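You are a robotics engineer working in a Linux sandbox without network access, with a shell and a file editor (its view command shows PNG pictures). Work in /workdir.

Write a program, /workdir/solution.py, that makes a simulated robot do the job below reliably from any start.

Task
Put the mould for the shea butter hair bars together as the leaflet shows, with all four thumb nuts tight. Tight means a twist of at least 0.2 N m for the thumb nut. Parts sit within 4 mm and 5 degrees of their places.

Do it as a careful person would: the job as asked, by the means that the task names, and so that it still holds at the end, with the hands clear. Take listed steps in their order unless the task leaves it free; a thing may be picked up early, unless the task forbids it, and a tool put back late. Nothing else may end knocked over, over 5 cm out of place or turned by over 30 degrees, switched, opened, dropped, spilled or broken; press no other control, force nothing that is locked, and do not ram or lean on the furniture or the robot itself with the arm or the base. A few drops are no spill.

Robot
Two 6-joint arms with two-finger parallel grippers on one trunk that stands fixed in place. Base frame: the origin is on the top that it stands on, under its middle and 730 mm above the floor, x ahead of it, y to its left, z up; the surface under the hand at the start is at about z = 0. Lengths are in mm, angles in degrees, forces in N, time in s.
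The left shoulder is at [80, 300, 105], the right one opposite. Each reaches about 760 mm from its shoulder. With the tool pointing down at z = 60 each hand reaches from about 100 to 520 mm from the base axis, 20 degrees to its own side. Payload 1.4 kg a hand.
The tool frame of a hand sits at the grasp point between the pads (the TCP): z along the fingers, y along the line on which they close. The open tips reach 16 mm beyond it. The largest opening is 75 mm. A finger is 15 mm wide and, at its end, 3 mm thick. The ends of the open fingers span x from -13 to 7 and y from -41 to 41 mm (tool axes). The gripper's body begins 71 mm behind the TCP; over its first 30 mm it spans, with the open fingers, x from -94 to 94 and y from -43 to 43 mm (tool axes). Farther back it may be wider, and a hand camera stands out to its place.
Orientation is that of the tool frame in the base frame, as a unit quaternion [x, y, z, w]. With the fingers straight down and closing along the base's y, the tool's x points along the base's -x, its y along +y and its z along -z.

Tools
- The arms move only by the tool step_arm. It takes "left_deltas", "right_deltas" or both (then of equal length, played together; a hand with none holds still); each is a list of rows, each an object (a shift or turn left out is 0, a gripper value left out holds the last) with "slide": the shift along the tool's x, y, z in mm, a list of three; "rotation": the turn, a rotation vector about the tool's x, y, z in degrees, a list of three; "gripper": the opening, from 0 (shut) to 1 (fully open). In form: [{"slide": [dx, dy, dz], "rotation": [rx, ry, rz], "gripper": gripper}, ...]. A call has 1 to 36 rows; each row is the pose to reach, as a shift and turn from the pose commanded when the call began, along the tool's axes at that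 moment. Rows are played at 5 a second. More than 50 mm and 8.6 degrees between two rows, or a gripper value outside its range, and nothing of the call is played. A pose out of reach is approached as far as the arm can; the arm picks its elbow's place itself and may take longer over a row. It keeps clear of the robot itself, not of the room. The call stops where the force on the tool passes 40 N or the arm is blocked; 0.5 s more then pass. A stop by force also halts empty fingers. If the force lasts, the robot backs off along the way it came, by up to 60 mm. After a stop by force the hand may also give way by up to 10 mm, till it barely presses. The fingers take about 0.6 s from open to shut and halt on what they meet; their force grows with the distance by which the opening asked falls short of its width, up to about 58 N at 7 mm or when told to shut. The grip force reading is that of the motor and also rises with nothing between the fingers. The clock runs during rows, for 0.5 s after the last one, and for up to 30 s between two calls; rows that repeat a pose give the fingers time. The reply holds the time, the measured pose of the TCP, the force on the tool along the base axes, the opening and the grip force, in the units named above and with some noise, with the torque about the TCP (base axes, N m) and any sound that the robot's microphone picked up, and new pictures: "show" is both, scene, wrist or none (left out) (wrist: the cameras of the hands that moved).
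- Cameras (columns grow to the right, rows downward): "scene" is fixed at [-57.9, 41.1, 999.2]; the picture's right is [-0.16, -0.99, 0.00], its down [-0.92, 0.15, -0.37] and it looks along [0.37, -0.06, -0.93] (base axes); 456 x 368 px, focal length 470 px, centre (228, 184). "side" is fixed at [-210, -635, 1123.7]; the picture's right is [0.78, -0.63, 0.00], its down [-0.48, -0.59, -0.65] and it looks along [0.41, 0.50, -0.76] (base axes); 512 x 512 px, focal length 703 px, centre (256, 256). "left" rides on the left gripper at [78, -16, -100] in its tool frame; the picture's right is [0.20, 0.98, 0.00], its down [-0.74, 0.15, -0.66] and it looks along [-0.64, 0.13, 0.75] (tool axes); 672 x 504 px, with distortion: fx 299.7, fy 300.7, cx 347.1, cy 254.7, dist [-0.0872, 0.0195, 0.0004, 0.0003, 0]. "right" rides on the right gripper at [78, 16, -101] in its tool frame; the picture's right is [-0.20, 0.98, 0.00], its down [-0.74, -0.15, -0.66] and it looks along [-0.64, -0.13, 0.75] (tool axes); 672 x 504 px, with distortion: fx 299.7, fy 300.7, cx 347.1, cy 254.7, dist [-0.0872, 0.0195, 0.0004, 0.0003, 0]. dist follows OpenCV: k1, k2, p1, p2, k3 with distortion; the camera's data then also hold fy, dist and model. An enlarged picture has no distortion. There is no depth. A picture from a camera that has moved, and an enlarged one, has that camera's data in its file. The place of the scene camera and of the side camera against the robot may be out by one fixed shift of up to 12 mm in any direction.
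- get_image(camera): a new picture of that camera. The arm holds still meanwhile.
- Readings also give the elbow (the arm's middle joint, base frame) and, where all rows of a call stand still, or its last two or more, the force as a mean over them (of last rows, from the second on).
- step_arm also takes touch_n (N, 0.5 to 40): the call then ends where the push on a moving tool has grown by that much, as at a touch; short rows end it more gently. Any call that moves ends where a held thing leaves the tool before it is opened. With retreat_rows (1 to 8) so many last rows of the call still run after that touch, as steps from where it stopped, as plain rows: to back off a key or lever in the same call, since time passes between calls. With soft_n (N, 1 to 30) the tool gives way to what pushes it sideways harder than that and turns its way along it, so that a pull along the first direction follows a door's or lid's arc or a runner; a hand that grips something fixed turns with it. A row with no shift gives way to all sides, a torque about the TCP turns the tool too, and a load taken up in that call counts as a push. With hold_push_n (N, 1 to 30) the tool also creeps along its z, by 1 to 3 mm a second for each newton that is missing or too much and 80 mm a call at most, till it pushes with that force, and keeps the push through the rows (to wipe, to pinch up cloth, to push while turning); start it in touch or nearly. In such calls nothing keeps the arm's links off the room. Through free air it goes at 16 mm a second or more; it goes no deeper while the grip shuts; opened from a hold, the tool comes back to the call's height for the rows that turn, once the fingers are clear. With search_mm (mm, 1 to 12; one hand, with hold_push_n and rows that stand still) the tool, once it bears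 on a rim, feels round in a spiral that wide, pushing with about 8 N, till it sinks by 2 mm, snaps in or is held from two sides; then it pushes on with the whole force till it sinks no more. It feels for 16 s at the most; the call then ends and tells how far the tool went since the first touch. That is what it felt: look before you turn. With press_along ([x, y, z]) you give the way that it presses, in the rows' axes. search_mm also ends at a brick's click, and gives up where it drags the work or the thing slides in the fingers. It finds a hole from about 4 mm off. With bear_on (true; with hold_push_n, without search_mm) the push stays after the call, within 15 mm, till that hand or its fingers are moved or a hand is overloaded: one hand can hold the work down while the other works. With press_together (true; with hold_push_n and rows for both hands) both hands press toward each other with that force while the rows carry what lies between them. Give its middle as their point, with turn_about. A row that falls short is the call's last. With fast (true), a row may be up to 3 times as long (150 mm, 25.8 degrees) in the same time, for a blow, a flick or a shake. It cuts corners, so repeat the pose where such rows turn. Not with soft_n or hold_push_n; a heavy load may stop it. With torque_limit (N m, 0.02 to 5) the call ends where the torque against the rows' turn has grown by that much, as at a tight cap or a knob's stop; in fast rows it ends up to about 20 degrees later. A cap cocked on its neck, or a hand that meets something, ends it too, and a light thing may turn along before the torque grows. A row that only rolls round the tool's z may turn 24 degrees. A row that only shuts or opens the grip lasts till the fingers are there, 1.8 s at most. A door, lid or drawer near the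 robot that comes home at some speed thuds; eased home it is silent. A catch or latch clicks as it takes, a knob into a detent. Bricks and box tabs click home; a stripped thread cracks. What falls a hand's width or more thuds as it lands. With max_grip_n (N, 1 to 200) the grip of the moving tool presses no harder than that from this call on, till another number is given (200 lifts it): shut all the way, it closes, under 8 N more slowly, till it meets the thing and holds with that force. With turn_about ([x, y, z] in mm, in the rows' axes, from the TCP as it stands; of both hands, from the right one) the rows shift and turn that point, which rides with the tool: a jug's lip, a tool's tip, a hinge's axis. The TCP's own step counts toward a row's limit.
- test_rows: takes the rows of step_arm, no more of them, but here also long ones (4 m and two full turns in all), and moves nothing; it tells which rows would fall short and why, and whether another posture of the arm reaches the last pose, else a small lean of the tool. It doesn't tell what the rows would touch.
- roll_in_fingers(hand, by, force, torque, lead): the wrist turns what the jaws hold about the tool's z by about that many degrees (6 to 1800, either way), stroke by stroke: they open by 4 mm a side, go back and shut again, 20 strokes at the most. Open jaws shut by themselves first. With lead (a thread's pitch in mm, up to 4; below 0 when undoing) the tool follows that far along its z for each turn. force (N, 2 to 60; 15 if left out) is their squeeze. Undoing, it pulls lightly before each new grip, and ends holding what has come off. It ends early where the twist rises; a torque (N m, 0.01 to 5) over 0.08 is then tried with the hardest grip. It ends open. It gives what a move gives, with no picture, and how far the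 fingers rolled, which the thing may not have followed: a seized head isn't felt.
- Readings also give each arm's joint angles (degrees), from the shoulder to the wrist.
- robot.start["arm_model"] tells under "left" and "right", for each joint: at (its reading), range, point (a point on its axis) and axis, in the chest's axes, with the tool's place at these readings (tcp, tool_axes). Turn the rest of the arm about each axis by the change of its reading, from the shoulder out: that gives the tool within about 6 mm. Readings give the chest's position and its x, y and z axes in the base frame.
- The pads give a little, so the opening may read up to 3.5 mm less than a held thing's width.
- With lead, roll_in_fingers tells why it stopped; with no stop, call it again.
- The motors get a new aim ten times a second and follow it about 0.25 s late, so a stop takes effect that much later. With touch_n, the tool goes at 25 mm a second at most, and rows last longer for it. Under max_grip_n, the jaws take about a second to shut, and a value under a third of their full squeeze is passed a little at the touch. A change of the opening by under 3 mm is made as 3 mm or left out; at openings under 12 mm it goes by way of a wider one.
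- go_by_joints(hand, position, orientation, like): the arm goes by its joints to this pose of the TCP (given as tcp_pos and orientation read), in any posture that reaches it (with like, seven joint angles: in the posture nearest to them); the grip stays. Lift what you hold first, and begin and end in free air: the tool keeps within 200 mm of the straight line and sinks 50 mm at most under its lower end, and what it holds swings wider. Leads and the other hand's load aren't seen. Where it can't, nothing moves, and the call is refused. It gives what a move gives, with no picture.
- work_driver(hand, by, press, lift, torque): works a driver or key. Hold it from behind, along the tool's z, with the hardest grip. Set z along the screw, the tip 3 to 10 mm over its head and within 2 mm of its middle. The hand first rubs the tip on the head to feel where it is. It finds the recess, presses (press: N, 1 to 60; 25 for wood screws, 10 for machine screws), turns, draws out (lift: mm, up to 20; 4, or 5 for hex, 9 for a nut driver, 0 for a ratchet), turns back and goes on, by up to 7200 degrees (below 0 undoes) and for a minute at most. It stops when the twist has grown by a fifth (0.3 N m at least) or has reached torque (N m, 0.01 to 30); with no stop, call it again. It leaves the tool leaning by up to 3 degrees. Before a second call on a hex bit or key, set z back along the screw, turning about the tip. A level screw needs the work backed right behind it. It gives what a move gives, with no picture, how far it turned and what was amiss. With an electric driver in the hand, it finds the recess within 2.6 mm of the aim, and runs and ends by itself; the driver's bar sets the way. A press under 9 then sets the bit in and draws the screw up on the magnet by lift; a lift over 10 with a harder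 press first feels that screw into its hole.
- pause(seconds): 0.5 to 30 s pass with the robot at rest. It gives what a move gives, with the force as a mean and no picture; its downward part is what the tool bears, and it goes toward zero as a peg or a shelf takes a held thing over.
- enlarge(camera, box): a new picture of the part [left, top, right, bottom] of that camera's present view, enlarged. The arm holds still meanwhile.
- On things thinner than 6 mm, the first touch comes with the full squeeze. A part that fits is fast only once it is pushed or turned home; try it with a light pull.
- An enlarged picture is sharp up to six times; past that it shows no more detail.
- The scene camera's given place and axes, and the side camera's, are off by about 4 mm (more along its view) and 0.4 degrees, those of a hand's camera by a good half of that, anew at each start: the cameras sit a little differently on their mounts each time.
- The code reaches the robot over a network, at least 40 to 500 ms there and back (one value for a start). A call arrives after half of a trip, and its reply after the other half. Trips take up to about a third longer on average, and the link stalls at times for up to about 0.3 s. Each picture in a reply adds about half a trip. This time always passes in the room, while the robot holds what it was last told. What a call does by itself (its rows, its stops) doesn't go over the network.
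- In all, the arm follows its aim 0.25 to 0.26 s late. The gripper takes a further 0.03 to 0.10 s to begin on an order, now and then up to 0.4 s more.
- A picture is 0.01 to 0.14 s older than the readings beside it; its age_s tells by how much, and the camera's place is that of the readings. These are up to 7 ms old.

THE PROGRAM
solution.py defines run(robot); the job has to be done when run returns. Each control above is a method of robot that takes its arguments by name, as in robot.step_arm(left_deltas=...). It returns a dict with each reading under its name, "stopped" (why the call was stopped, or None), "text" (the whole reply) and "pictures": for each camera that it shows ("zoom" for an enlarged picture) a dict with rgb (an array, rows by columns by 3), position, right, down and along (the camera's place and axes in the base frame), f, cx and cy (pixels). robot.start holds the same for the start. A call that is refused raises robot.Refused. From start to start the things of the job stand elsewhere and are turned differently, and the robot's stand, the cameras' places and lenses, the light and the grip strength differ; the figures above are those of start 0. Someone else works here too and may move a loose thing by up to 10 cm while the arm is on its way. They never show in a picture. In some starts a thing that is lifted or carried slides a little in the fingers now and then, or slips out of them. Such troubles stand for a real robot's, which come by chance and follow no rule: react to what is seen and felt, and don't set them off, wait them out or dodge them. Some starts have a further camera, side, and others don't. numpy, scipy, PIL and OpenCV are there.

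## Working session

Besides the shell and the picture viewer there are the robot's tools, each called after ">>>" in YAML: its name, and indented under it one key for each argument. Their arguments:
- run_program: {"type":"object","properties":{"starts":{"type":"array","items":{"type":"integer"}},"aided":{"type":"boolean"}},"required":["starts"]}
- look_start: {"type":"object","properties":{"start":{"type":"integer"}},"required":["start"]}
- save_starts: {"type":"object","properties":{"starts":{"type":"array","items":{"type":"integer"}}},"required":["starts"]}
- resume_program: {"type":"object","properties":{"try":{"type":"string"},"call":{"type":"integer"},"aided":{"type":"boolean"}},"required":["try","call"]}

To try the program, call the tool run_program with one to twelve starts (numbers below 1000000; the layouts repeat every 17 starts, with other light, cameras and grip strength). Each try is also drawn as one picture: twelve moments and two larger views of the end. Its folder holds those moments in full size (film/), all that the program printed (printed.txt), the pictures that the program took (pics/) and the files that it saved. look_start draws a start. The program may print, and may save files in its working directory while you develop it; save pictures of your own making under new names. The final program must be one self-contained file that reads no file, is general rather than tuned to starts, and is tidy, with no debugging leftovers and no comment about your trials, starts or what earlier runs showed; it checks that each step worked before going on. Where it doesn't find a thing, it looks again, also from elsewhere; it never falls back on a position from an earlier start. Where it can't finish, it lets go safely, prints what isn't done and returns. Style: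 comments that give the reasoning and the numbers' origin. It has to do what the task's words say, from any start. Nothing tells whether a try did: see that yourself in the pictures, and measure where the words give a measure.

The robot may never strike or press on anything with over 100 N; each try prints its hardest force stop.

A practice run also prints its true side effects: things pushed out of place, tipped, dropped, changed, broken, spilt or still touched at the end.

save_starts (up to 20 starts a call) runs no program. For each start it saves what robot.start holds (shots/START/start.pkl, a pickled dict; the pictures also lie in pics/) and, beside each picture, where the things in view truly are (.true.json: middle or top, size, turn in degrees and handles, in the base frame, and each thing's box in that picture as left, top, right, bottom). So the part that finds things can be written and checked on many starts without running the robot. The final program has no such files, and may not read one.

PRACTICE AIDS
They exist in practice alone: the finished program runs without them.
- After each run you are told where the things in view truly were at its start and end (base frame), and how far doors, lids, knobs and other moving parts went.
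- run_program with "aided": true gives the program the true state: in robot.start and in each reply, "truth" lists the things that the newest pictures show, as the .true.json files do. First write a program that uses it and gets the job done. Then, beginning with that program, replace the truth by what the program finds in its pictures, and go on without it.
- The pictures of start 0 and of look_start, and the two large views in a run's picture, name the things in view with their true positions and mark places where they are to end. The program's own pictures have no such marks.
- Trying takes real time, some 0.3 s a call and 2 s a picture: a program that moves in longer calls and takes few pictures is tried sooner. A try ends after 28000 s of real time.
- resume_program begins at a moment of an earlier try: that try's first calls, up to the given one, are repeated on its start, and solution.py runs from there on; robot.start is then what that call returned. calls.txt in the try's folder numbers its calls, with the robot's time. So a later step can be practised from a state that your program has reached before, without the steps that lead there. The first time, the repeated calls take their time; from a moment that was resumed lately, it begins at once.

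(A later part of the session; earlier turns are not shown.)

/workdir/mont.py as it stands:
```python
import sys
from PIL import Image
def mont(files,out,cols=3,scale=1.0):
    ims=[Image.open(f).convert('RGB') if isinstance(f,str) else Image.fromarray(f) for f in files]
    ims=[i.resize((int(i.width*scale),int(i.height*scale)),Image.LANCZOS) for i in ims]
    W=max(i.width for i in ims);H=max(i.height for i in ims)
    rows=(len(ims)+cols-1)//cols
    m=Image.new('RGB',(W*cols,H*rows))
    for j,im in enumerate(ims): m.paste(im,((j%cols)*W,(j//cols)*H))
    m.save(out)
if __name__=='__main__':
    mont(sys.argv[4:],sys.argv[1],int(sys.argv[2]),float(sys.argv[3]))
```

>>> run_program:
  starts: [300,301,302,303,304,305,306,307,308,309,310,311]

```text
start 300: the program ran to its end; ended at 1706 s after 859 calls; force stops 0; side effects: none; picture: runs/025_start300/film.png
truly, at the start (base frame, mm): long mould wall middle [364.0, 331.0, 23.0], turned -92.0 degrees; mould end wall middle [304.0, -274.0, 28.0], turned -103.0 degrees; clamp bar middle [241.0, 294.0, 7.0], turned -101.0 degrees; long mould wall middle [472.0, 340.0, 23.0], turned -107.0 degrees; mould end wall middle [339.0, -282.0, 28.0], turned -103.0 degrees; clamp bar middle [103.0, 86.0, 7.0], turned 121.0 degrees; long divider middle [374.0, -290.0, 27.0], turned -103.0 degrees; cross divider middle [199.0, -250.0, 35.0], turned -103.0 degrees; cross divider middle [234.0, -258.0, 35.0], turned -103.0 degrees; cross divider middle [269.0, -266.0, 35.0], turned -103.0 degrees; thumb nut middle [305.0, 351.0, 8.0], turned 25.0 degrees; thumb nut middle [206.0, 432.0, 8.0], turned 177.0 degrees; thumb nut middle [312.0, 428.0, 8.0], turned 158.0 degrees; thumb nut middle [130.0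, 240.0, 8.0], turned 151.0 degrees; slotted block middle [287.0, -270.0, 8.0], turned -13.0 degrees; small hair roller middle [385.0, -481.0, 31.0], turned -180.0 degrees
truly, at the end (base frame, mm): long mould wall middle [358.0, 30.0, 36.0], turned -91.0 degrees; mould end wall middle [300.0, -54.0, 37.0], turned 180.0 degrees; clamp bar middle [303.0, 129.0, 66.0], turned 179.0 degrees; long mould wall middle [247.0, 31.0, 36.0], turned 89.0 degrees; mould end wall middle [302.0, 114.0, 37.0], turned 0.0 degrees; clamp bar middle [302.0, -67.0, 66.0], turned -1.0 degrees; long divider middle [302.0, 30.0, 36.0], turned -91.0 degrees; cross divider middle [302.0, 71.0, 44.0], turned 0.0 degrees; cross divider middle [302.0, 30.0, 44.0], turned 180.0 degrees; cross divider middle [301.0, -11.0, 44.0], turned 180.0 degrees; thumb nut middle [247.0, -66.0, 80.0], turned 70.0 degrees; thumb nut middle [249.0, 128.0, 80.0], turned 178.0 degrees; thumb nut middle [359.0, 127.0, 80.0], turned -172.0 degrees; thumb nut middle [357.0, -67.0, 80.0], turned -38.0 degrees; slotted block middle [287.0, -270.0, 8.0], turned -13.0 degrees; leaflet middle [557.0, -85.0, 133.0], turned -83.0 degrees
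the base is not where it was; trying again
the left arm stopped: stopped in row 10 (left hand): the held thing left the tool; the commanded pose is now the measured one; trying again
the thumb nut has left the left hand
the mould is together and its four nuts are tight

start 301: the program ran to its end; ended at 1874 s after 809 calls; force stops 0; side effects: none; picture: runs/025_start301/film.png
truly, at the start (base frame, mm): long mould wall middle [343.0, 471.0, 23.0], turned -100.0 degrees; mould end wall middle [205.0, -104.0, 28.0], turned -108.0 degrees; clamp bar middle [162.0, 391.0, 7.0], turned 20.0 degrees; long mould wall middle [401.0, 445.0, 23.0], turned 90.0 degrees; mould end wall middle [239.0, -115.0, 28.0], turned -108.0 degrees; clamp bar middle [275.0, 448.0, 7.0], turned -96.0 degrees; long divider middle [274.0, -126.0, 27.0], turned -108.0 degrees; cross divider middle [103.0, -70.0, 35.0], turned -108.0 degrees; cross divider middle [137.0, -81.0, 35.0], turned -108.0 degrees; cross divider middle [171.0, -92.0, 35.0], turned -108.0 degrees; thumb nut middle [190.0, 138.0, 8.0], turned -67.0 degrees; thumb nut middle [170.0, 516.0, 8.0], turned -153.0 degrees; thumb nut middle [561.0, 425.0, 8.0], turned 175.0 degrees; thumb nut middle [90.0, 175.0, 8.0], turned 73.0 degrees; small hair roller middle [385.0, -331.0, 31.0], turned -180.0 degrees; large hair roller middle [319.0, -331.0, 31.0], turned -180.0 degrees
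truly, at the end (base frame, mm): long mould wall middle [245.0, 181.0, 36.0], turned 91.0 degrees; mould end wall middle [297.0, 265.0, 37.0], turned 1.0 degrees; clamp bar middle [299.0, 278.0, 66.0], turned 1.0 degrees; long mould wall middle [356.0, 182.0, 36.0], turned -89.0 degrees; mould end wall middle [304.0, 97.0, 37.0], turned -179.0 degrees; clamp bar middle [302.0, 83.0, 66.0], turned -179.0 degrees; long divider middle [300.0, 181.0, 36.0], turned -88.0 degrees; cross divider middle [300.0, 181.0, 44.0], turned 0.0 degrees; cross divider middle [298.0, 222.0, 44.0], turned 1.0 degrees; cross divider middle [301.0, 140.0, 44.0], turned 1.0 degrees; thumb nut middle [245.0, 277.0, 80.0], turned 130.0 degrees; thumb nut middle [247.0, 83.0, 80.0], turned -175.0 degrees; thumb nut middle [357.0, 84.0, 80.0], turned 74.0 degrees; thumb nut middle [355.0, 278.0, 80.0], turned -172.0 degrees; large hair roller middle [319.0, -331.0, 31.0], turned -180.0 degrees; medium hair roller middle [253.0, -331.0, 31.0], turned -180.0 degrees
the mould is together and its four nuts are tight

start 302: the program ran to its end; ended at 1498 s after 775 calls; force stops 0; side effects: none; picture: runs/025_start302/film.png
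truly, at the start (base frame, mm): long mould wall middle [324.0, 543.0, 23.0], turned -90.0 degrees; mould end wall middle [229.0, 37.0, 28.0], turned -82.0 degrees; clamp bar middle [113.0, 459.0, 7.0], turned 159.0 degrees; long mould wall middle [405.0, 548.0, 23.0], turned -95.0 degrees; mould end wall middle [264.0, 42.0, 28.0], turned -82.0 degrees; clamp bar middle [248.0, 486.0, 7.0], turned -65.0 degrees; long divider middle [300.0, 47.0, 27.0], turned -82.0 degrees; cross divider middle [122.0, 22.0, 35.0], turned -82.0 degrees; cross divider middle [157.0, 27.0, 35.0], turned -82.0 degrees; cross divider middle [193.0, 32.0, 35.0], turned -82.0 degrees; thumb nut middle [233.0, 603.0, 8.0], turned -58.0 degrees; thumb nut middle [307.0, 711.0, 8.0], turned 128.0 degrees; thumb nut middle [194.0, 383.0, 8.0], turned 146.0 degrees; thumb nut middle [136.0, 594.0, 8.0], turned -76.0 degrees; large hair roller middle [385.0, -299.0, 31.0], turned 180.0 degrees; small hair roller middle [385.0, -231.0, 31.0], turned -180.0 degrees
truly, at the end (base frame, mm): long mould wall middle [244.0, 280.0, 36.0], turned 90.0 degrees; mould end wall middle [298.0, 196.0, 37.0], turned -179.0 degrees; clamp bar middle [298.0, 378.0, 66.0], turned 1.0 degrees; long mould wall middle [354.0, 281.0, 36.0], turned -90.0 degrees; mould end wall middle [296.0, 364.0, 37.0], turned 1.0 degrees; clamp bar middle [300.0, 184.0, 66.0], turned -180.0 degrees; long divider middle [298.0, 280.0, 36.0], turned -89.0 degrees; cross divider middle [298.0, 281.0, 44.0], turned 1.0 degrees; cross divider middle [298.0, 240.0, 44.0], turned 1.0 degrees; cross divider middle [297.0, 321.0, 44.0], turned 1.0 degrees; thumb nut middle [244.0, 377.0, 80.0], turned -9.0 degrees; thumb nut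 middle [245.0, 183.0, 80.0], turned -141.0 degrees; thumb nut middle [355.0, 184.0, 80.0], turned 67.0 degrees; thumb nut middle [354.0, 378.0, 80.0], turned -63.0 degrees; small hair roller middle [385.0, -231.0, 31.0], turned -180.0 degrees; large hair roller middle [319.0, -231.0, 31.0], turned -180.0 degrees
the mould is together and its four nuts are tight

start 303: the program ran to its end; ended at 1932 s after 835 calls; force stops 0; side effects: none; picture: runs/025_start303/film.png
truly, at the start (base frame, mm): long mould wall middle [334.0, 337.0, 23.0], turned -88.0 degrees; mould end wall middle [342.0, -231.0, 28.0], turned -115.0 degrees; clamp bar middle [208.0, 278.0, 7.0], turned 60.0 degrees; long mould wall middle [394.0, 327.0, 23.0], turned 92.0 degrees; mould end wall middle [374.0, -246.0, 28.0], turned -115.0 degrees; clamp bar middle [214.0, 395.0, 7.0], turned -174.0 degrees; long divider middle [407.0, -261.0, 27.0], turned -115.0 degrees; cross divider middle [244.0, -185.0, 35.0], turned -115.0 degrees; cross divider middle [277.0, -200.0, 35.0], turned -115.0 degrees; cross divider middle [309.0, -215.0, 35.0], turned -115.0 degrees; thumb nut middle [413.0, 517.0, 8.0], turned 178.0 degrees; thumb nut middle [455.0, 200.0, 8.0], turned -2.0 degrees; thumb nut middle [142.0, 78.0, 8.0], turned 176.0 degrees; thumb nut middle [-18.0, 172.0, 8.0], turned 94.0 degrees; slotted block middle [326.0, -223.0, 8.0], turned -25.0 degrees; small hair roller middle [385.0, -431.0, 31.0], turned -180.0 degrees
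truly, at the end (base frame, mm): long mould wall middle [246.0, 80.0, 36.0], turned 90.0 degrees; mould end wall middle [301.0, 164.0, 37.0], turned 0.0 degrees; clamp bar middle [302.0, -16.0, 66.0], turned -180.0 degrees; long mould wall middle [357.0, 80.0, 36.0], turned -90.0 degrees; mould end wall middle [301.0, -4.0, 37.0], turned 180.0 degrees; clamp bar middle [301.0, 177.0, 66.0], turned 180.0 degrees; long divider middle [302.0, 80.0, 36.0], turned -90.0 degrees; cross divider middle [301.0, 121.0, 44.0], turned 0.0 degrees; cross divider middle [302.0, 39.0, 44.0], turned 180.0 degrees; cross divider middle [301.0, 80.0, 44.0], turned 180.0 degrees; thumb nut middle [247.0, 178.0, 80.0], turned -174.0 degrees; thumb nut middle [247.0, -16.0, 80.0], turned -67.0 degrees; thumb nut middle [357.0, -16.0, 80.0], turned -140.0 degrees; thumb nut middle [357.0, 178.0, 80.0], turned 110.0 degrees; slotted block middle [326.0, -223.0, 8.0], turned -25.0 degrees; large hair roller middle [319.0, -431.0, 31.0], turned -180.0 degrees
the mould is together and its four nuts are tight

start 304: the program ran to its end; ended at 1585 s after 823 calls; force stops 0; side effects: none; picture: runs/025_start304/film.png
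truly, at the start (base frame, mm): long mould wall middle [413.0, -6.0, 23.0], turned 84.0 degrees; mould end wall middle [319.0, -249.0, 28.0], turned -92.0 degrees; clamp bar middle [311.0, 337.0, 7.0], turned -83.0 degrees; long mould wall middle [406.0, 356.0, 23.0], turned 90.0 degrees; mould end wall middle [355.0, -250.0, 28.0], turned -92.0 degrees; clamp bar middle [286.0, 205.0, 7.0], turned -156.0 degrees; long divider middle [391.0, -251.0, 27.0], turned -92.0 degrees; cross divider middle [211.0, -245.0, 35.0], turned -92.0 degrees; cross divider middle [247.0, -247.0, 35.0], turned -92.0 degrees; cross divider middle [283.0, -248.0, 35.0], turned -92.0 degrees; thumb nut middle [107.0, 51.0, 8.0], turned 3.0 degrees; thumb nut middle [252.0, 308.0, 8.0], turned -132.0 degrees; thumb nut middle [138.0, 212.0, 8.0], turned 123.0 degrees; thumb nut middle [519.0, 274.0, 8.0], turned -174.0 degrees; slotted block middle [301.0, -248.0, 8.0], turned -2.0 degrees; small hair roller middle [385.0, -481.0, 31.0], turned -180.0 degrees
truly, at the end (base frame, mm): long mould wall middle [245.0, 32.0, 36.0], turned 90.0 degrees; mould end wall middle [301.0, -54.0, 37.0], turned 179.0 degrees; clamp bar middle [300.0, -65.0, 66.0], turned 180.0 degrees; long mould wall middle [356.0, 30.0, 36.0], turned -90.0 degrees; mould end wall middle [300.0, 115.0, 37.0], turned -1.0 degrees; clamp bar middle [300.0, 129.0, 66.0], turned 180.0 degrees; long divider middle [301.0, 30.0, 36.0], turned -90.0 degrees; cross divider middle [300.0, 31.0, 44.0], turned 179.0 degrees; cross divider middle [301.0, -10.0, 44.0], turned 179.0 degrees; cross divider middle [301.0, 72.0, 44.0], turned 179.0 degrees; thumb nut middle [355.0, -66.0, 80.0], turned 45.0 degrees; thumb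 nut middle [246.0, 128.0, 80.0], turned -136.0 degrees; thumb nut middle [245.0, -66.0, 80.0], turned 153.0 degrees; thumb nut middle [356.0, 128.0, 80.0], turned -155.0 degrees; slotted block middle [301.0, -248.0, 8.0], turned -2.0 degrees; large hair roller middle [319.0, -481.0, 31.0], turned -180.0 degrees
the mould is together and its four nuts are tight

start 305: the program ran to its end; ended at 1827 s after 857 calls; force stops 0; side effects: none; picture: runs/025_start305/film.png
truly, at the start (base frame, mm): long mould wall middle [450.0, 368.0, 23.0], turned -77.0 degrees; mould end wall middle [269.0, 10.0, 28.0], turned -55.0 degrees; clamp bar middle [163.0, 246.0, 7.0], turned -113.0 degrees; long mould wall middle [374.0, 590.0, 23.0], turned -26.0 degrees; mould end wall middle [299.0, 30.0, 28.0], turned -55.0 degrees; clamp bar middle [36.0, 588.0, 7.0], turned -109.0 degrees; long divider middle [328.0, 51.0, 27.0], turned -55.0 degrees; cross divider middle [180.0, -52.0, 35.0], turned -55.0 degrees; cross divider middle [210.0, -31.0, 35.0], turned -55.0 degrees; cross divider middle [239.0, -11.0, 35.0], turned -55.0 degrees; thumb nut middle [315.0, 446.0, 8.0], turned 153.0 degrees; thumb nut middle [132.0, 400.0, 8.0], turned -141.0 degrees; thumb nut middle [237.0, 589.0, 8.0], turned -10.0 degrees; thumb nut middle [340.0, 684.0, 8.0], turned -118.0 degrees; large hair roller middle [385.0, -299.0, 31.0], turned 180.0 degrees; small hair roller middle [385.0, -231.0, 31.0], turned -180.0 degrees
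truly, at the end (base frame, mm): long mould wall middle [355.0, 281.0, 36.0], turned -90.0 degrees; mould end wall middle [299.0, 365.0, 37.0], turned -1.0 degrees; clamp bar middle [300.0, 183.0, 66.0], turned 0.0 degrees; long mould wall middle [245.0, 281.0, 37.0], turned 90.0 degrees; mould end wall middle [297.0, 197.0, 37.0], turned 180.0 degrees; clamp bar middle [300.0, 377.0, 66.0], turned 180.0 degrees; long divider middle [298.0, 281.0, 36.0], turned -90.0 degrees; cross divider middle [298.0, 281.0, 44.0], turned 0.0 degrees; cross divider middle [298.0, 241.0, 44.0], turned 0.0 degrees; cross divider middle [299.0, 322.0, 44.0], turned 0.0 degrees; thumb nut middle [355.0, 183.0, 80.0], turned -170.0 degrees; thumb nut middle [246.0, 378.0, 80.0], turned -33.0 degrees; thumb nut middle [245.0, 184.0, 80.0], turned -14.0 degrees; thumb nut middle [356.0, 377.0, 80.0], turned 174.0 degrees; large hair roller middle [319.0, -231.0, 31.0], turned -180.0 degrees; small hair roller middle [385.0, -231.0, 31.0], turned -180.0 degrees
the mould is together and its four nuts are tight

start 306: the program ran to its end; ended at 1649 s after 844 calls; force stops 0; side effects: none; picture: runs/025_start306/film.png
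truly, at the start (base frame, mm): long mould wall middle [338.0, 268.0, 23.0], turned 92.0 degrees; mould end wall middle [361.0, -300.0, 28.0], turned -114.0 degrees; clamp bar middle [133.0, -36.0, 7.0], turned 103.0 degrees; long mould wall middle [398.0, 288.0, 23.0], turned 88.0 degrees; mould end wall middle [394.0, -314.0, 28.0], turned -114.0 degrees; clamp bar middle [192.0, 126.0, 7.0], turned -89.0 degrees; long divider middle [427.0, -329.0, 27.0], turned -114.0 degrees; cross divider middle [262.0, -256.0, 35.0], turned -114.0 degrees; cross divider middle [295.0, -271.0, 35.0], turned -114.0 degrees; cross divider middle [328.0, -285.0, 35.0], turned -114.0 degrees; thumb nut middle [92.0, 75.0, 8.0], turned -82.0 degrees; thumb nut middle [225.0, 357.0, 8.0], turned 3.0 degrees; thumb nut middle [450.0, 322.0, 8.0], turned -56.0 degrees; thumb nut middle [244.0, 305.0, 8.0], turned 145.0 degrees; slotted block middle [345.0, -293.0, 8.0], turned -24.0 degrees; small hair roller middle [385.0, -531.0, 31.0], turned -180.0 degrees
truly, at the end (base frame, mm): long mould wall middle [245.0, -20.0, 36.0], turned 90.0 degrees; mould end wall middle [299.0, -104.0, 37.0], turned -180.0 degrees; clamp bar middle [301.0, -117.0, 66.0], turned 0.0 degrees; long mould wall middle [356.0, -19.0, 36.0], turned -90.0 degrees; mould end wall middle [298.0, 64.0, 37.0], turned 0.0 degrees; clamp bar middle [300.0, 77.0, 66.0], turned 0.0 degrees; long divider middle [299.0, -20.0, 36.0], turned -90.0 degrees; cross divider middle [299.0, -20.0, 44.0], turned -180.0 degrees; cross divider middle [298.0, 21.0, 44.0], turned -180.0 degrees; cross divider middle [299.0, -61.0, 44.0], turned -180.0 degrees; thumb nut middle [247.0, -116.0, 80.0], turned 22.0 degrees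; thumb nut middle [355.0, 78.0, 80.0], turned 6.0 degrees; thumb nut middle [357.0, -116.0, 80.0], turned -124.0 degrees; thumb nut middle [245.0, 78.0, 80.0], turned 162.0 degrees; slotted block middle [345.0, -293.0, 8.0], turned -24.0 degrees; small hair roller middle [385.0, -531.0, 31.0], turned -180.0 degrees
the mould is together and its four nuts are tight

start 307: the program ran to its end; ended at 1760 s after 832 calls; force stops 0; side effects: none; picture: runs/025_start307/film.png
truly, at the start (base frame, mm): long mould wall middle [503.0, 545.0, 23.0], turned 175.0 degrees; mould end wall middle [251.0, -97.0, 28.0], turned -99.0 degrees; clamp bar middle [132.0, 143.0, 7.0], turned 160.0 degrees; long mould wall middle [436.0, 286.0, 23.0], turned 97.0 degrees; mould end wall middle [287.0, -103.0, 28.0], turned -99.0 degrees; clamp bar middle [242.0, 380.0, 7.0], turned 37.0 degrees; long divider middle [322.0, -109.0, 27.0], turned -99.0 degrees; cross divider middle [144.0, -80.0, 35.0], turned -99.0 degrees; cross divider middle [180.0, -86.0, 35.0], turned -99.0 degrees; cross divider middle [216.0, -92.0, 35.0], turned -99.0 degrees; thumb nut middle [437.0, 481.0, 8.0], turned 97.0 degrees; thumb nut middle [141.0, 529.0, 8.0], turned -178.0 degrees; thumb nut middle [280.0, 618.0, 8.0], turned -147.0 degrees; thumb nut middle [176.0, 237.0, 8.0], turned 81.0 degrees; small hair roller middle [385.0, -331.0, 31.0], turned -180.0 degrees; large hair roller middle [319.0, -331.0, 31.0], turned -180.0 degrees
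truly, at the end (base frame, mm): long mould wall middle [245.0, 179.0, 36.0], turned 91.0 degrees; mould end wall middle [299.0, 264.0, 37.0], turned 1.0 degrees; clamp bar middle [302.0, 83.0, 66.0], turned -179.0 degrees; long mould wall middle [355.0, 181.0, 36.0], turned -89.0 degrees; mould end wall middle [299.0, 96.0, 37.0], turned -179.0 degrees; clamp bar middle [299.0, 278.0, 66.0], turned 1.0 degrees; long divider middle [300.0, 180.0, 36.0], turned -90.0 degrees; cross divider middle [299.0, 180.0, 44.0], turned 1.0 degrees; cross divider middle [300.0, 139.0, 44.0], turned 1.0 degrees; cross divider middle [300.0, 221.0, 44.0], turned 1.0 degrees; thumb nut middle [354.0, 278.0, 80.0], turned 144.0 degrees; thumb nut middle [247.0, 82.0, 80.0], turned 149.0 degrees; thumb nut middle [357.0, 84.0, 80.0], turned -157.0 degrees; thumb nut middle [245.0, 276.0, 80.0], turned -126.0 degrees; small hair roller middle [385.0, -331.0, 31.0], turned -180.0 degrees; large hair roller middle [319.0, -331.0, 31.0], turned -180.0 degrees
the mould is together and its four nuts are tight

start 308: the program ran to its end; ended at 1894 s after 984 calls; force stops 0; side effects: none; picture: runs/025_start308/film.png
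truly, at the start (base frame, mm): long mould wall middle [446.0, 715.0, 23.0], turned 81.0 degrees; mould end wall middle [257.0, 99.0, 28.0], turned -92.0 degrees; clamp bar middle [192.0, 757.0, 7.0], turned 161.0 degrees; long mould wall middle [185.0, 592.0, 23.0], turned -1.0 degrees; mould end wall middle [293.0, 98.0, 28.0], turned -92.0 degrees; clamp bar middle [141.0, 522.0, 7.0], turned 165.0 degrees; long divider middle [329.0, 97.0, 27.0], turned -92.0 degrees; cross divider middle [149.0, 102.0, 35.0], turned -92.0 degrees; cross divider middle [185.0, 101.0, 35.0], turned -92.0 degrees; cross divider middle [221.0, 100.0, 35.0], turned -92.0 degrees; thumb nut middle [185.0, 391.0, 8.0], turned -126.0 degrees; thumb nut middle [16.0, 736.0, 8.0], turned -3.0 degrees; thumb nut middle [374.0, 693.0, 8.0], turned 116.0 degrees; thumb nut middle [296.0, 812.0, 8.0], turned -65.0 degrees; medium hair roller middle [385.0, -267.0, 31.0], turned -180.0 degrees; small hair roller middle [385.0, -335.0, 31.0], turned -180.0 degrees
truly, at the end (base frame, mm): long mould wall middle [244.0, 381.0, 36.0], turned 89.0 degrees; mould end wall middle [299.0, 464.0, 37.0], turned -1.0 degrees; clamp bar middle [297.0, 283.0, 66.0], turned -1.0 degrees; long mould wall middle [355.0, 379.0, 36.0], turned -91.0 degrees; mould end wall middle [297.0, 296.0, 37.0], turned 179.0 degrees; clamp bar middle [301.0, 478.0, 66.0], turned 179.0 degrees; long divider middle [298.0, 380.0, 36.0], turned 89.0 degrees; cross divider middle [298.0, 380.0, 44.0], turned -1.0 degrees; cross divider middle [297.0, 340.0, 44.0], turned -1.0 degrees; cross divider middle [298.0, 421.0, 44.0], turned -1.0 degrees; thumb nut middle [247.0, 478.0, 80.0], turned -101.0 degrees; thumb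 nut middle [353.0, 282.0, 80.0], turned 162.0 degrees; thumb nut middle [243.0, 285.0, 80.0], turned -102.0 degrees; thumb nut middle [357.0, 476.0, 80.0], turned 42.0 degrees; leaflet middle [535.0, -290.0, 133.0], turned -90.0 degrees; hanging hair towel middle [652.0, -445.0, 319.0], its own corners [[648.0, -303.0, 151.0], [642.0, -586.0, 154.0], [659.0, -581.0, 214.0], [660.0, -307.0, 217.0]], 7% lying open
the thumb nut is not where it was; trying again
the mould is together and its four nuts are tight

start 309: the program ran to its end; ended at 1885 s after 913 calls; force stops 0; side effects: none; picture: runs/025_start309/film.png
truly, at the start (base frame, mm): long mould wall middle [399.0, 153.0, 23.0], turned -95.0 degrees; mould end wall middle [260.0, -358.0, 28.0], turned -85.0 degrees; clamp bar middle [121.0, -146.0, 7.0], turned 167.0 degrees; long mould wall middle [469.0, 149.0, 23.0], turned -84.0 degrees; mould end wall middle [296.0, -355.0, 28.0], turned -85.0 degrees; clamp bar middle [157.0, 83.0, 7.0], turned 81.0 degrees; long divider middle [332.0, -351.0, 27.0], turned -85.0 degrees; cross divider middle [152.0, -368.0, 35.0], turned -85.0 degrees; cross divider middle [188.0, -365.0, 35.0], turned -85.0 degrees; cross divider middle [224.0, -361.0, 35.0], turned -85.0 degrees; thumb nut middle [420.0, -39.0, 8.0], turned -169.0 degrees; thumb nut middle [260.0, 183.0, 8.0], turned -11.0 degrees; thumb nut middle [324.0, 128.0, 8.0], turned -89.0 degrees; thumb nut middle [265.0, 88.0, 8.0], turned 133.0 degrees; leaflet middle [584.0, -223.0, 133.0], turned -86.0 degrees; slotted block middle [242.0, -360.0, 8.0], turned 5.0 degrees
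truly, at the end (base frame, mm): long mould wall middle [246.0, -121.0, 36.0], turned 89.0 degrees; mould end wall middle [299.0, -205.0, 37.0], turned 179.0 degrees; clamp bar middle [300.0, -218.0, 66.0], turned 179.0 degrees; long mould wall middle [357.0, -122.0, 36.0], turned -91.0 degrees; mould end wall middle [301.0, -37.0, 37.0], turned -1.0 degrees; clamp bar middle [303.0, -24.0, 66.0], turned 179.0 degrees; long divider middle [300.0, -121.0, 36.0], turned 89.0 degrees; cross divider middle [301.0, -122.0, 44.0], turned 0.0 degrees; cross divider middle [300.0, -162.0, 44.0], turned 0.0 degrees; cross divider middle [300.0, -81.0, 44.0], turned 0.0 degrees; thumb nut middle [358.0, -25.0, 80.0], turned -135.0 degrees; thumb nut middle [355.0, -219.0, 80.0], turned -97.0 degrees; thumb nut middle [248.0, -23.0, 80.0], turned -34.0 degrees; thumb nut middle [245.0, -217.0, 80.0], turned 80.0 degrees; large hair roller middle [319.0, -631.0, 31.0], turned -180.0 degrees; slotted block middle [242.0, -360.0, 8.0], turned 5.0 degrees
the mould is together and its four nuts are tight

start 310: the program ran to its end; ended at 1564 s after 815 calls; force stops 0; side effects: none; picture: runs/025_start310/film.png
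truly, at the start (base frame, mm): long mould wall middle [362.0, 452.0, 23.0], turned 81.0 degrees; mould end wall middle [279.0, -114.0, 28.0], turned -67.0 degrees; clamp bar middle [539.0, 485.0, 7.0], turned 79.0 degrees; long mould wall middle [431.0, 143.0, 23.0], turned -76.0 degrees; mould end wall middle [312.0, -99.0, 28.0], turned -67.0 degrees; clamp bar middle [296.0, 420.0, 7.0], turned -89.0 degrees; long divider middle [345.0, -85.0, 27.0], turned -67.0 degrees; cross divider middle [179.0, -156.0, 35.0], turned -67.0 degrees; cross divider middle [213.0, -142.0, 35.0], turned -67.0 degrees; cross divider middle [246.0, -128.0, 35.0], turned -67.0 degrees; thumb nut middle [165.0, 441.0, 8.0], turned -130.0 degrees; thumb nut middle [67.0, 424.0, 8.0], turned -21.0 degrees; thumb nut middle [131.0, 184.0, 8.0], turned -83.0 degrees; thumb nut middle [26.0, 564.0, 8.0], turned -157.0 degrees; small hair roller middle [385.0, -331.0, 31.0], turned -180.0 degrees; large hair roller middle [319.0, -331.0, 31.0], turned -180.0 degrees
truly, at the end (base frame, mm): long mould wall middle [244.0, 181.0, 36.0], turned 90.0 degrees; mould end wall middle [297.0, 264.0, 37.0], turned 0.0 degrees; clamp bar middle [299.0, 83.0, 66.0], turned 0.0 degrees; long mould wall middle [354.0, 181.0, 36.0], turned -90.0 degrees; mould end wall middle [299.0, 97.0, 37.0], turned -180.0 degrees; clamp bar middle [299.0, 278.0, 66.0], turned -180.0 degrees; long divider middle [298.0, 181.0, 36.0], turned -89.0 degrees; cross divider middle [298.0, 181.0, 44.0], turned 0.0 degrees; cross divider middle [298.0, 221.0, 44.0], turned 0.0 degrees; cross divider middle [299.0, 139.0, 44.0], turned 0.0 degrees; thumb nut middle [244.0, 83.0, 80.0], turned -167.0 degrees; thumb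 nut middle [244.0, 277.0, 80.0], turned -139.0 degrees; thumb nut middle [354.0, 83.0, 80.0], turned -19.0 degrees; thumb nut middle [354.0, 277.0, 80.0], turned -170.0 degrees; small hair roller middle [385.0, -331.0, 31.0], turned -180.0 degrees; large hair roller middle [319.0, -331.0, 31.0], turned -180.0 degrees
the left arm stopped: stopped in row 7 (left hand): the held thing left the tool; the commanded pose is now the measured one; trying again
the long wall has left the left hand
the mould is together and its four nuts are tight

start 311: the program ran to its end; ended at 1982 s after 892 calls; force stops 0; side effects: none; picture: runs/025_start311/film.png
truly, at the start (base frame, mm): long mould wall middle [316.0, 227.0, 23.0], turned -82.0 degrees; mould end wall middle [307.0, -281.0, 28.0], turned -66.0 degrees; clamp bar middle [156.0, 408.0, 7.0], turned -15.0 degrees; long mould wall middle [413.0, 242.0, 23.0], turned 99.0 degrees; mould end wall middle [340.0, -267.0, 28.0], turned -66.0 degrees; clamp bar middle [444.0, 48.0, 7.0], turned 72.0 degrees; long divider middle [373.0, -252.0, 27.0], turned -66.0 degrees; cross divider middle [208.0, -324.0, 35.0], turned -66.0 degrees; cross divider middle [241.0, -310.0, 35.0], turned -66.0 degrees; cross divider middle [274.0, -295.0, 35.0], turned -66.0 degrees; thumb nut middle [252.0, 223.0, 8.0], turned -149.0 degrees; thumb nut middle [400.0, 445.0, 8.0], turned 96.0 degrees; thumb nut middle [529.0, 265.0, 8.0], turned 145.0 degrees; thumb nut middle [123.0, 216.0, 8.0], turned -127.0 degrees; slotted block middle [290.0, -288.0, 8.0], turned 24.0 degrees; small hair roller middle [385.0, -531.0, 31.0], turned -180.0 degrees
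truly, at the end (base frame, mm): long mould wall middle [356.0, -19.0, 36.0], turned -90.0 degrees; mould end wall middle [299.0, -104.0, 37.0], turned -179.0 degrees; clamp bar middle [301.0, -117.0, 66.0], turned -180.0 degrees; long mould wall middle [245.0, -20.0, 36.0], turned 90.0 degrees; mould end wall middle [298.0, 64.0, 37.0], turned 0.0 degrees; clamp bar middle [301.0, 77.0, 66.0], turned -180.0 degrees; long divider middle [299.0, -20.0, 36.0], turned 90.0 degrees; cross divider middle [299.0, -19.0, 44.0], turned 1.0 degrees; cross divider middle [299.0, -60.0, 44.0], turned 1.0 degrees; cross divider middle [299.0, 21.0, 44.0], turned 1.0 degrees; thumb nut middle [355.0, 78.0, 80.0], turned -85.0 degrees; thumb nut middle [246.0, -117.0, 80.0], turned 34.0 degrees; thumb nut middle [245.0, 77.0, 80.0], turned 108.0 degrees; thumb nut middle [356.0, -116.0, 80.0], turned 61.0 degrees; slotted block middle [290.0, -288.0, 8.0], turned 24.0 degrees; large hair roller middle [319.0, -531.0, 31.0], turned -180.0 degrees
the left arm stopped: stopped in row 6 (left hand): the held thing left the tool; the commanded pose is now the measured one; trying again
the thumb nut has left the left hand
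the mould is together and its four nuts are tight
```

```bash
cd /workdir; cmp solution.py old/final_025.py && echo same; ls runs/025_start310 runs/025_start310/film; python3 -c "
from PIL import Image
print(Image.open('runs/025_start310/film.png').size)"
```

```text
same
runs/025_start310:
calls.txt
film
film.png
pics
printed.txt
solution.py

runs/025_start310/film:
00_0s.png
01_48s.png
02_105s.png
03_162s.png
04_262s.png
05_366s.png
06_567s.png
07_778s.png
08_965s.png
09_1131s.png
10_1400s.png
11_1564s.png
(1280, 1000)
```

View /workdir/runs/025_start310/film.png

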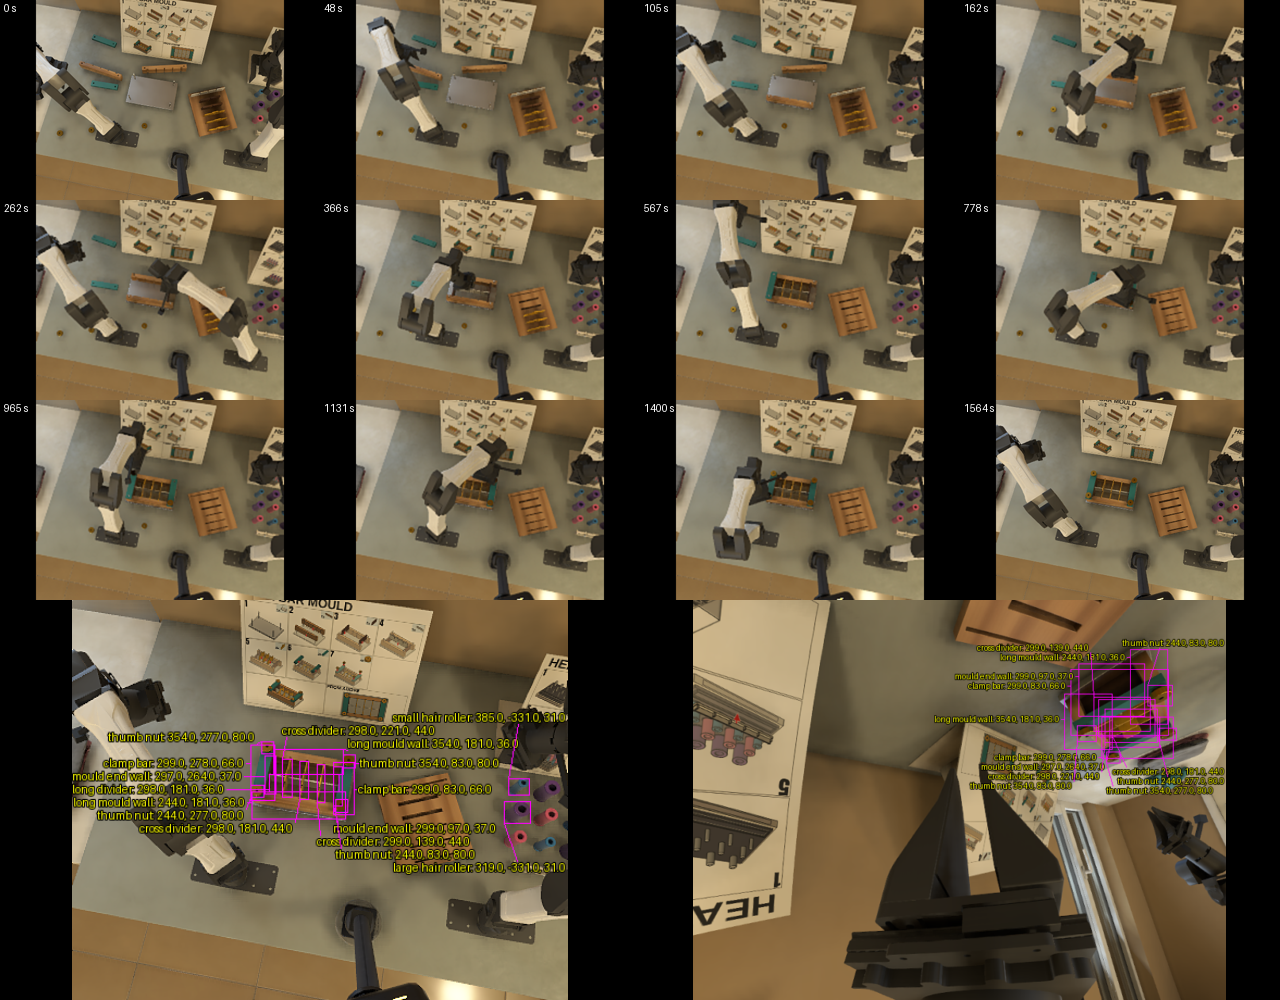

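```bash
cd /workdir; sed -n 1,40p src/b_shapes.py | cut -c1-170; cat > ends.py <<'E'
import numpy as np,math
# wall,wall,end,end,bar,bar,long,cross x3 (x,y,z,yaw); nuts (x,y,z)
D={300:([(358,30,36,-91),(247,31,36,89),(300,-54,37,180),(302,114,37,0),(303,129,66,179),(302,-67,66,-1),(302,30,36,-91),(302,71,44,0),(302,30,44,180),(301,-11,44,180)],[(247,-66),(249,128),(359,127),(357,-67)]),
301:([(245,181,36,91),(356,182,36,-89),(297,265,37,1),(304,97,37,-179),(299,278,66,1),(302,83,66,-179),(300,181,36,-88),(300,181,44,0),(298,222,44,1),(301,140,44,1)],[(245,277),(247,83),(357,84),(355,278)]),
302:([(244,280,36,90),(354,281,36,-90),(298,196,37,-179),(296,364,37,1),(298,378,66,1),(300,184,66,-180),(298,280,36,-89),(298,281,44,1),(298,240,44,1),(297,321,44,1)],[(244,377),(245,183),(355,184),(354,378)]),
303:([(246,80,36,90),(357,80,36,-90),(301,164,37,0),(301,-4,37,180),(302,-16,66,-180),(301,177,66,180),(302,80,36,-90),(301,121,44,0),(302,39,44,180),(301,80,44,180)],[(247,178),(247,-16),(357,-16),(357,178)]),
304:([(245,32,36,90),(356,30,36,-90),(301,-54,37,179),(300,115,37,-1),(300,-65,66,180),(300,129,66,180),(301,30,36,-90),(300,31,44,179),(301,-10,44,179),(301,72,44,179)],[(355,-66),(246,128),(245,-66),(356,128)]),
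305:([(355,281,36,-90),(245,281,37,90),(299,365,37,-1),(297,197,37,180),(300,183,66,0),(300,377,66,180),(298,281,36,-90),(298,281,44,0),(298,241,44,0),(299,322,44,0)],[(355,183),(246,378),(245,184),(356,377)]),
306:([(245,-20,36,90),(356,-19,36,-90),(299,-104,37,-180),(298,64,37,0),(301,-117,66,0),(300,77,66,0),(299,-20,36,-90),(299,-20,44,-180),(298,21,44,-180),(299,-61,44,-180)],[(247,-116),(355,78),(357,-116),(245,78)]),
307:([(245,179,36,91),(355,181,36,-89),(299,264,37,1),(299,96,37,-179),(302,83,66,-179),(299,278,66,1),(300,180,36,-90),(299,180,44,1),(300,139,44,1),(300,221,44,1)],[(354,278),(247,82),(357,84),(245,276)]),
308:([(244,381,36,89),(355,379,36,-91),(299,464,37,-1),(297,296,37,179),(297,283,66,-1),(301,478,66,179),(298,380,36,89),(298,380,44,-1),(297,340,44,-1),(298,421,44,-1)],[(247,478),(353,282),(243,285),(357,476)]),
309:([(246,-121,36,89),(357,-122,36,-91),(299,-205,37,179),(301,-37,37,-1),(300,-218,66,179),(303,-24,66,179),(300,-121,36,89),(301,-122,44,0),(300,-162,44,0),(300,-81,44,0)],[(358,-25),(355,-219),(248,-23),(245,-217)]),
310:([(244,181,36,90),(354,181,36,-90),(297,264,37,0),(299,97,37,-180),(299,83,66,0),(299,278,66,-180),(298,181,36,-89),(298,181,44,0),(298,221,44,0),(299,139,44,0)],[(244,83),(244,277),(354,83),(354,277)]),
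311:([(356,-19,36,-90),(245,-20,36,90),(299,-104,37,-179),(298,64,37,0),(301,-117,66,-180),(301,77,66,-180),(299,-20,36,90),(299,-19,44,1),(299,-60,44,1),(299,21,44,1)],[(355,78),(246,-117),(245,77),(356,-116)])}
P=[[(55,0),(-55,0)]]*2+[[(0,84),(0,-84)]]*2+[[(0,97),(0,-97)]]*2+[[(0,0)]]+[[(0,0),(0,41),(0,-41)]]*3
for s,(parts,nuts) in D.items():
    n=np.array(nuts,float); c=n.mean(0); z=(n-c)@[1,1j]; ref=np.sign(z.real)*55+1j*np.sign(z.imag)*97; a=np.angle((z*ref.conj()).sum())
    e=[min(abs((complex(*p[:2])-complex(*c))*np.exp(-1j*a)-complex(*q)) for q in Q) for p,Q in zip(parts,P)]
    t=[abs((p[3]-math.degrees(a)+45)%90-45) for p in parts]
    print(s,'worst mm %.1f (part %d)  worst deg %.1f'%(max(e),np.argmax(e),max(t)))
E
python3 ends.py; for s in 300 301 302 303 304 305 306 307 308 309 310 311; do ls runs/025_start$s/pics/*.png | sort -V | tail -2 | xargs -n1 basename | tr '\n' ' '; done; python3 mont.py v/m.png 4 0.7 $(for s in 300 301 302 303 304 305 306 307 308 309 310 311; do ls runs/025_start$s/pics/*zoom.png | sort -V | tail -1; done)
```

```text
# ----------------------------------------------------------------------------------------------
# The shapes of the things. Each has its origin in the middle of its underside, x along its length.
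# The sizes are measured on close pictures of the parts.
# ----------------------------------------------------------------------------------------------
PLATE, FEET = (233.8, 141.5, 14.1), 2.5    # the plate's height includes its feet
STUD_X, STUD_Y, STUD_TOP, STUD_RADIUS = 97.45, 55.25, 80.9, 2.7
THREAD_FOOT = 69.5                # the studs are bright and threaded from here up
HOLE_RADIUS = 3.55
WALL, END, LONG, CROSS = (222.0, 19.85, 45.0), (96.0, 8.0, 45.0), (166.0, 3.05, 44.0), (96.0, 3.05, 60.0)
CELL, END_X = 40.85, 84.3         # from the middle of the mould to the outer cross dividers and to the end walls
BAR, NUT, BLOCK = (134.0, 27.8, 14.0), (26.2, 26.2, 15.2), (212.0, 184.2, 15.8)
HUB, HUB_RADIUS = 5.5, 7.3        # a nut's knurled disc stands this high on its narrower hub
LEAFLET, LEAFLET_SLOPE = (420.0, 297.0, 3.0), 62.0    # an A3 board on an easel
# The block has a slot every 36 mm, whose floor is 5 mm above the table.
RACK = [(kind, flat_pose(36 * i - 90, 0, 5, -90)) for i, kind in enumerate(["cross"] * 3 + ["end"] * 2 + ["long"])]
FLOOR = PLATE[2]
RIM = FLOOR + WALL[2]
# The leaflet's steps with the places on the base. The walls' grooves (at their -y) face inward.
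STEPS = {
    "wall": [flat_pose(0, side * STUD_Y, FLOOR, 90 - 90 * side) for side in (1, -1)],
    "end": [flat_pose(side * END_X, 0, FLOOR, -90 * side) for side in (1, -1)],
    "long": [flat_pose(0, 0, FLOOR, 0)],
    "cross": [flat_pose(x, 0, FLOOR, 90) for x in (0, -CELL, CELL)],
    "bar": [flat_pose(side * STUD_X, 0, RIM, 90) for side in (1, -1)],
    "nut": [flat_pose(x, y, RIM + BAR[2], 0) for x in (-STUD_X, STUD_X) for y in (-STUD_Y, STUD_Y)]}
NAMES = {"base": "base", "wall": "long wall", "end": "end wall", "long": "long divider", "cross": "cross divider",
         "bar": "clamp bar", "nut": "thumb nut", "block": "slotted block"}


def box_planes(low, high):
    """A box as the planes [normal, offset] that bound it: inside, normal . p <= offset."""
    return np.c_[np.vstack([np.eye(3), -np.eye(3)]), np.r_[high, -np.array(low, float)]]


def post_planes(x, y, radius, foot, top):
    a = np.radians(np.arange(0, 360, 36.0))
    sides = np.c_[np.cos(a), np.sin(a), 0 * a, radius + x * np.cos(a) + y * np.sin(a)]
    return np.vstack([sides, [0, 0, 1, top], [0, 0, -1, -foot]])
300 worst mm 2.2 (part 2)  worst deg 0.6
301 worst mm 3.2 (part 2)  worst deg 1.4
302 worst mm 3.0 (part 3)  worst deg 0.6
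303 worst mm 1.4 (part 0)  worst deg 0.0
304 worst mm 1.3 (part 5)  worst deg 0.8
305 worst mm 3.0 (part 3)  worst deg 0.6
306 worst mm 2.9 (part 8)  worst deg 0.4
307 worst mm 2.9 (part 3)  worst deg 0.8
308 worst mm 2.9 (part 9)  worst deg 0.2
309 worst mm 2.4 (part 9)  worst deg 0.9
310 worst mm 2.0 (part 2)  worst deg 1.0
311 worst mm 2.1 (part 2)  worst deg 0.6
919_right.png 920_zoom.png 869_left.png 870_zoom.png 834_left.png 835_zoom.png 896_right.png 897_zoom.png 881_left.png 882_zoom.png 917_left.png 918_zoom.png 903_right.png 904_zoom.png 890_left.png 891_zoom.png 1043_left.png 1044_zoom.png 973_right.png 974_zoom.png 872_left.png 873_zoom.png 954_right.png 955_zoom.png 
```

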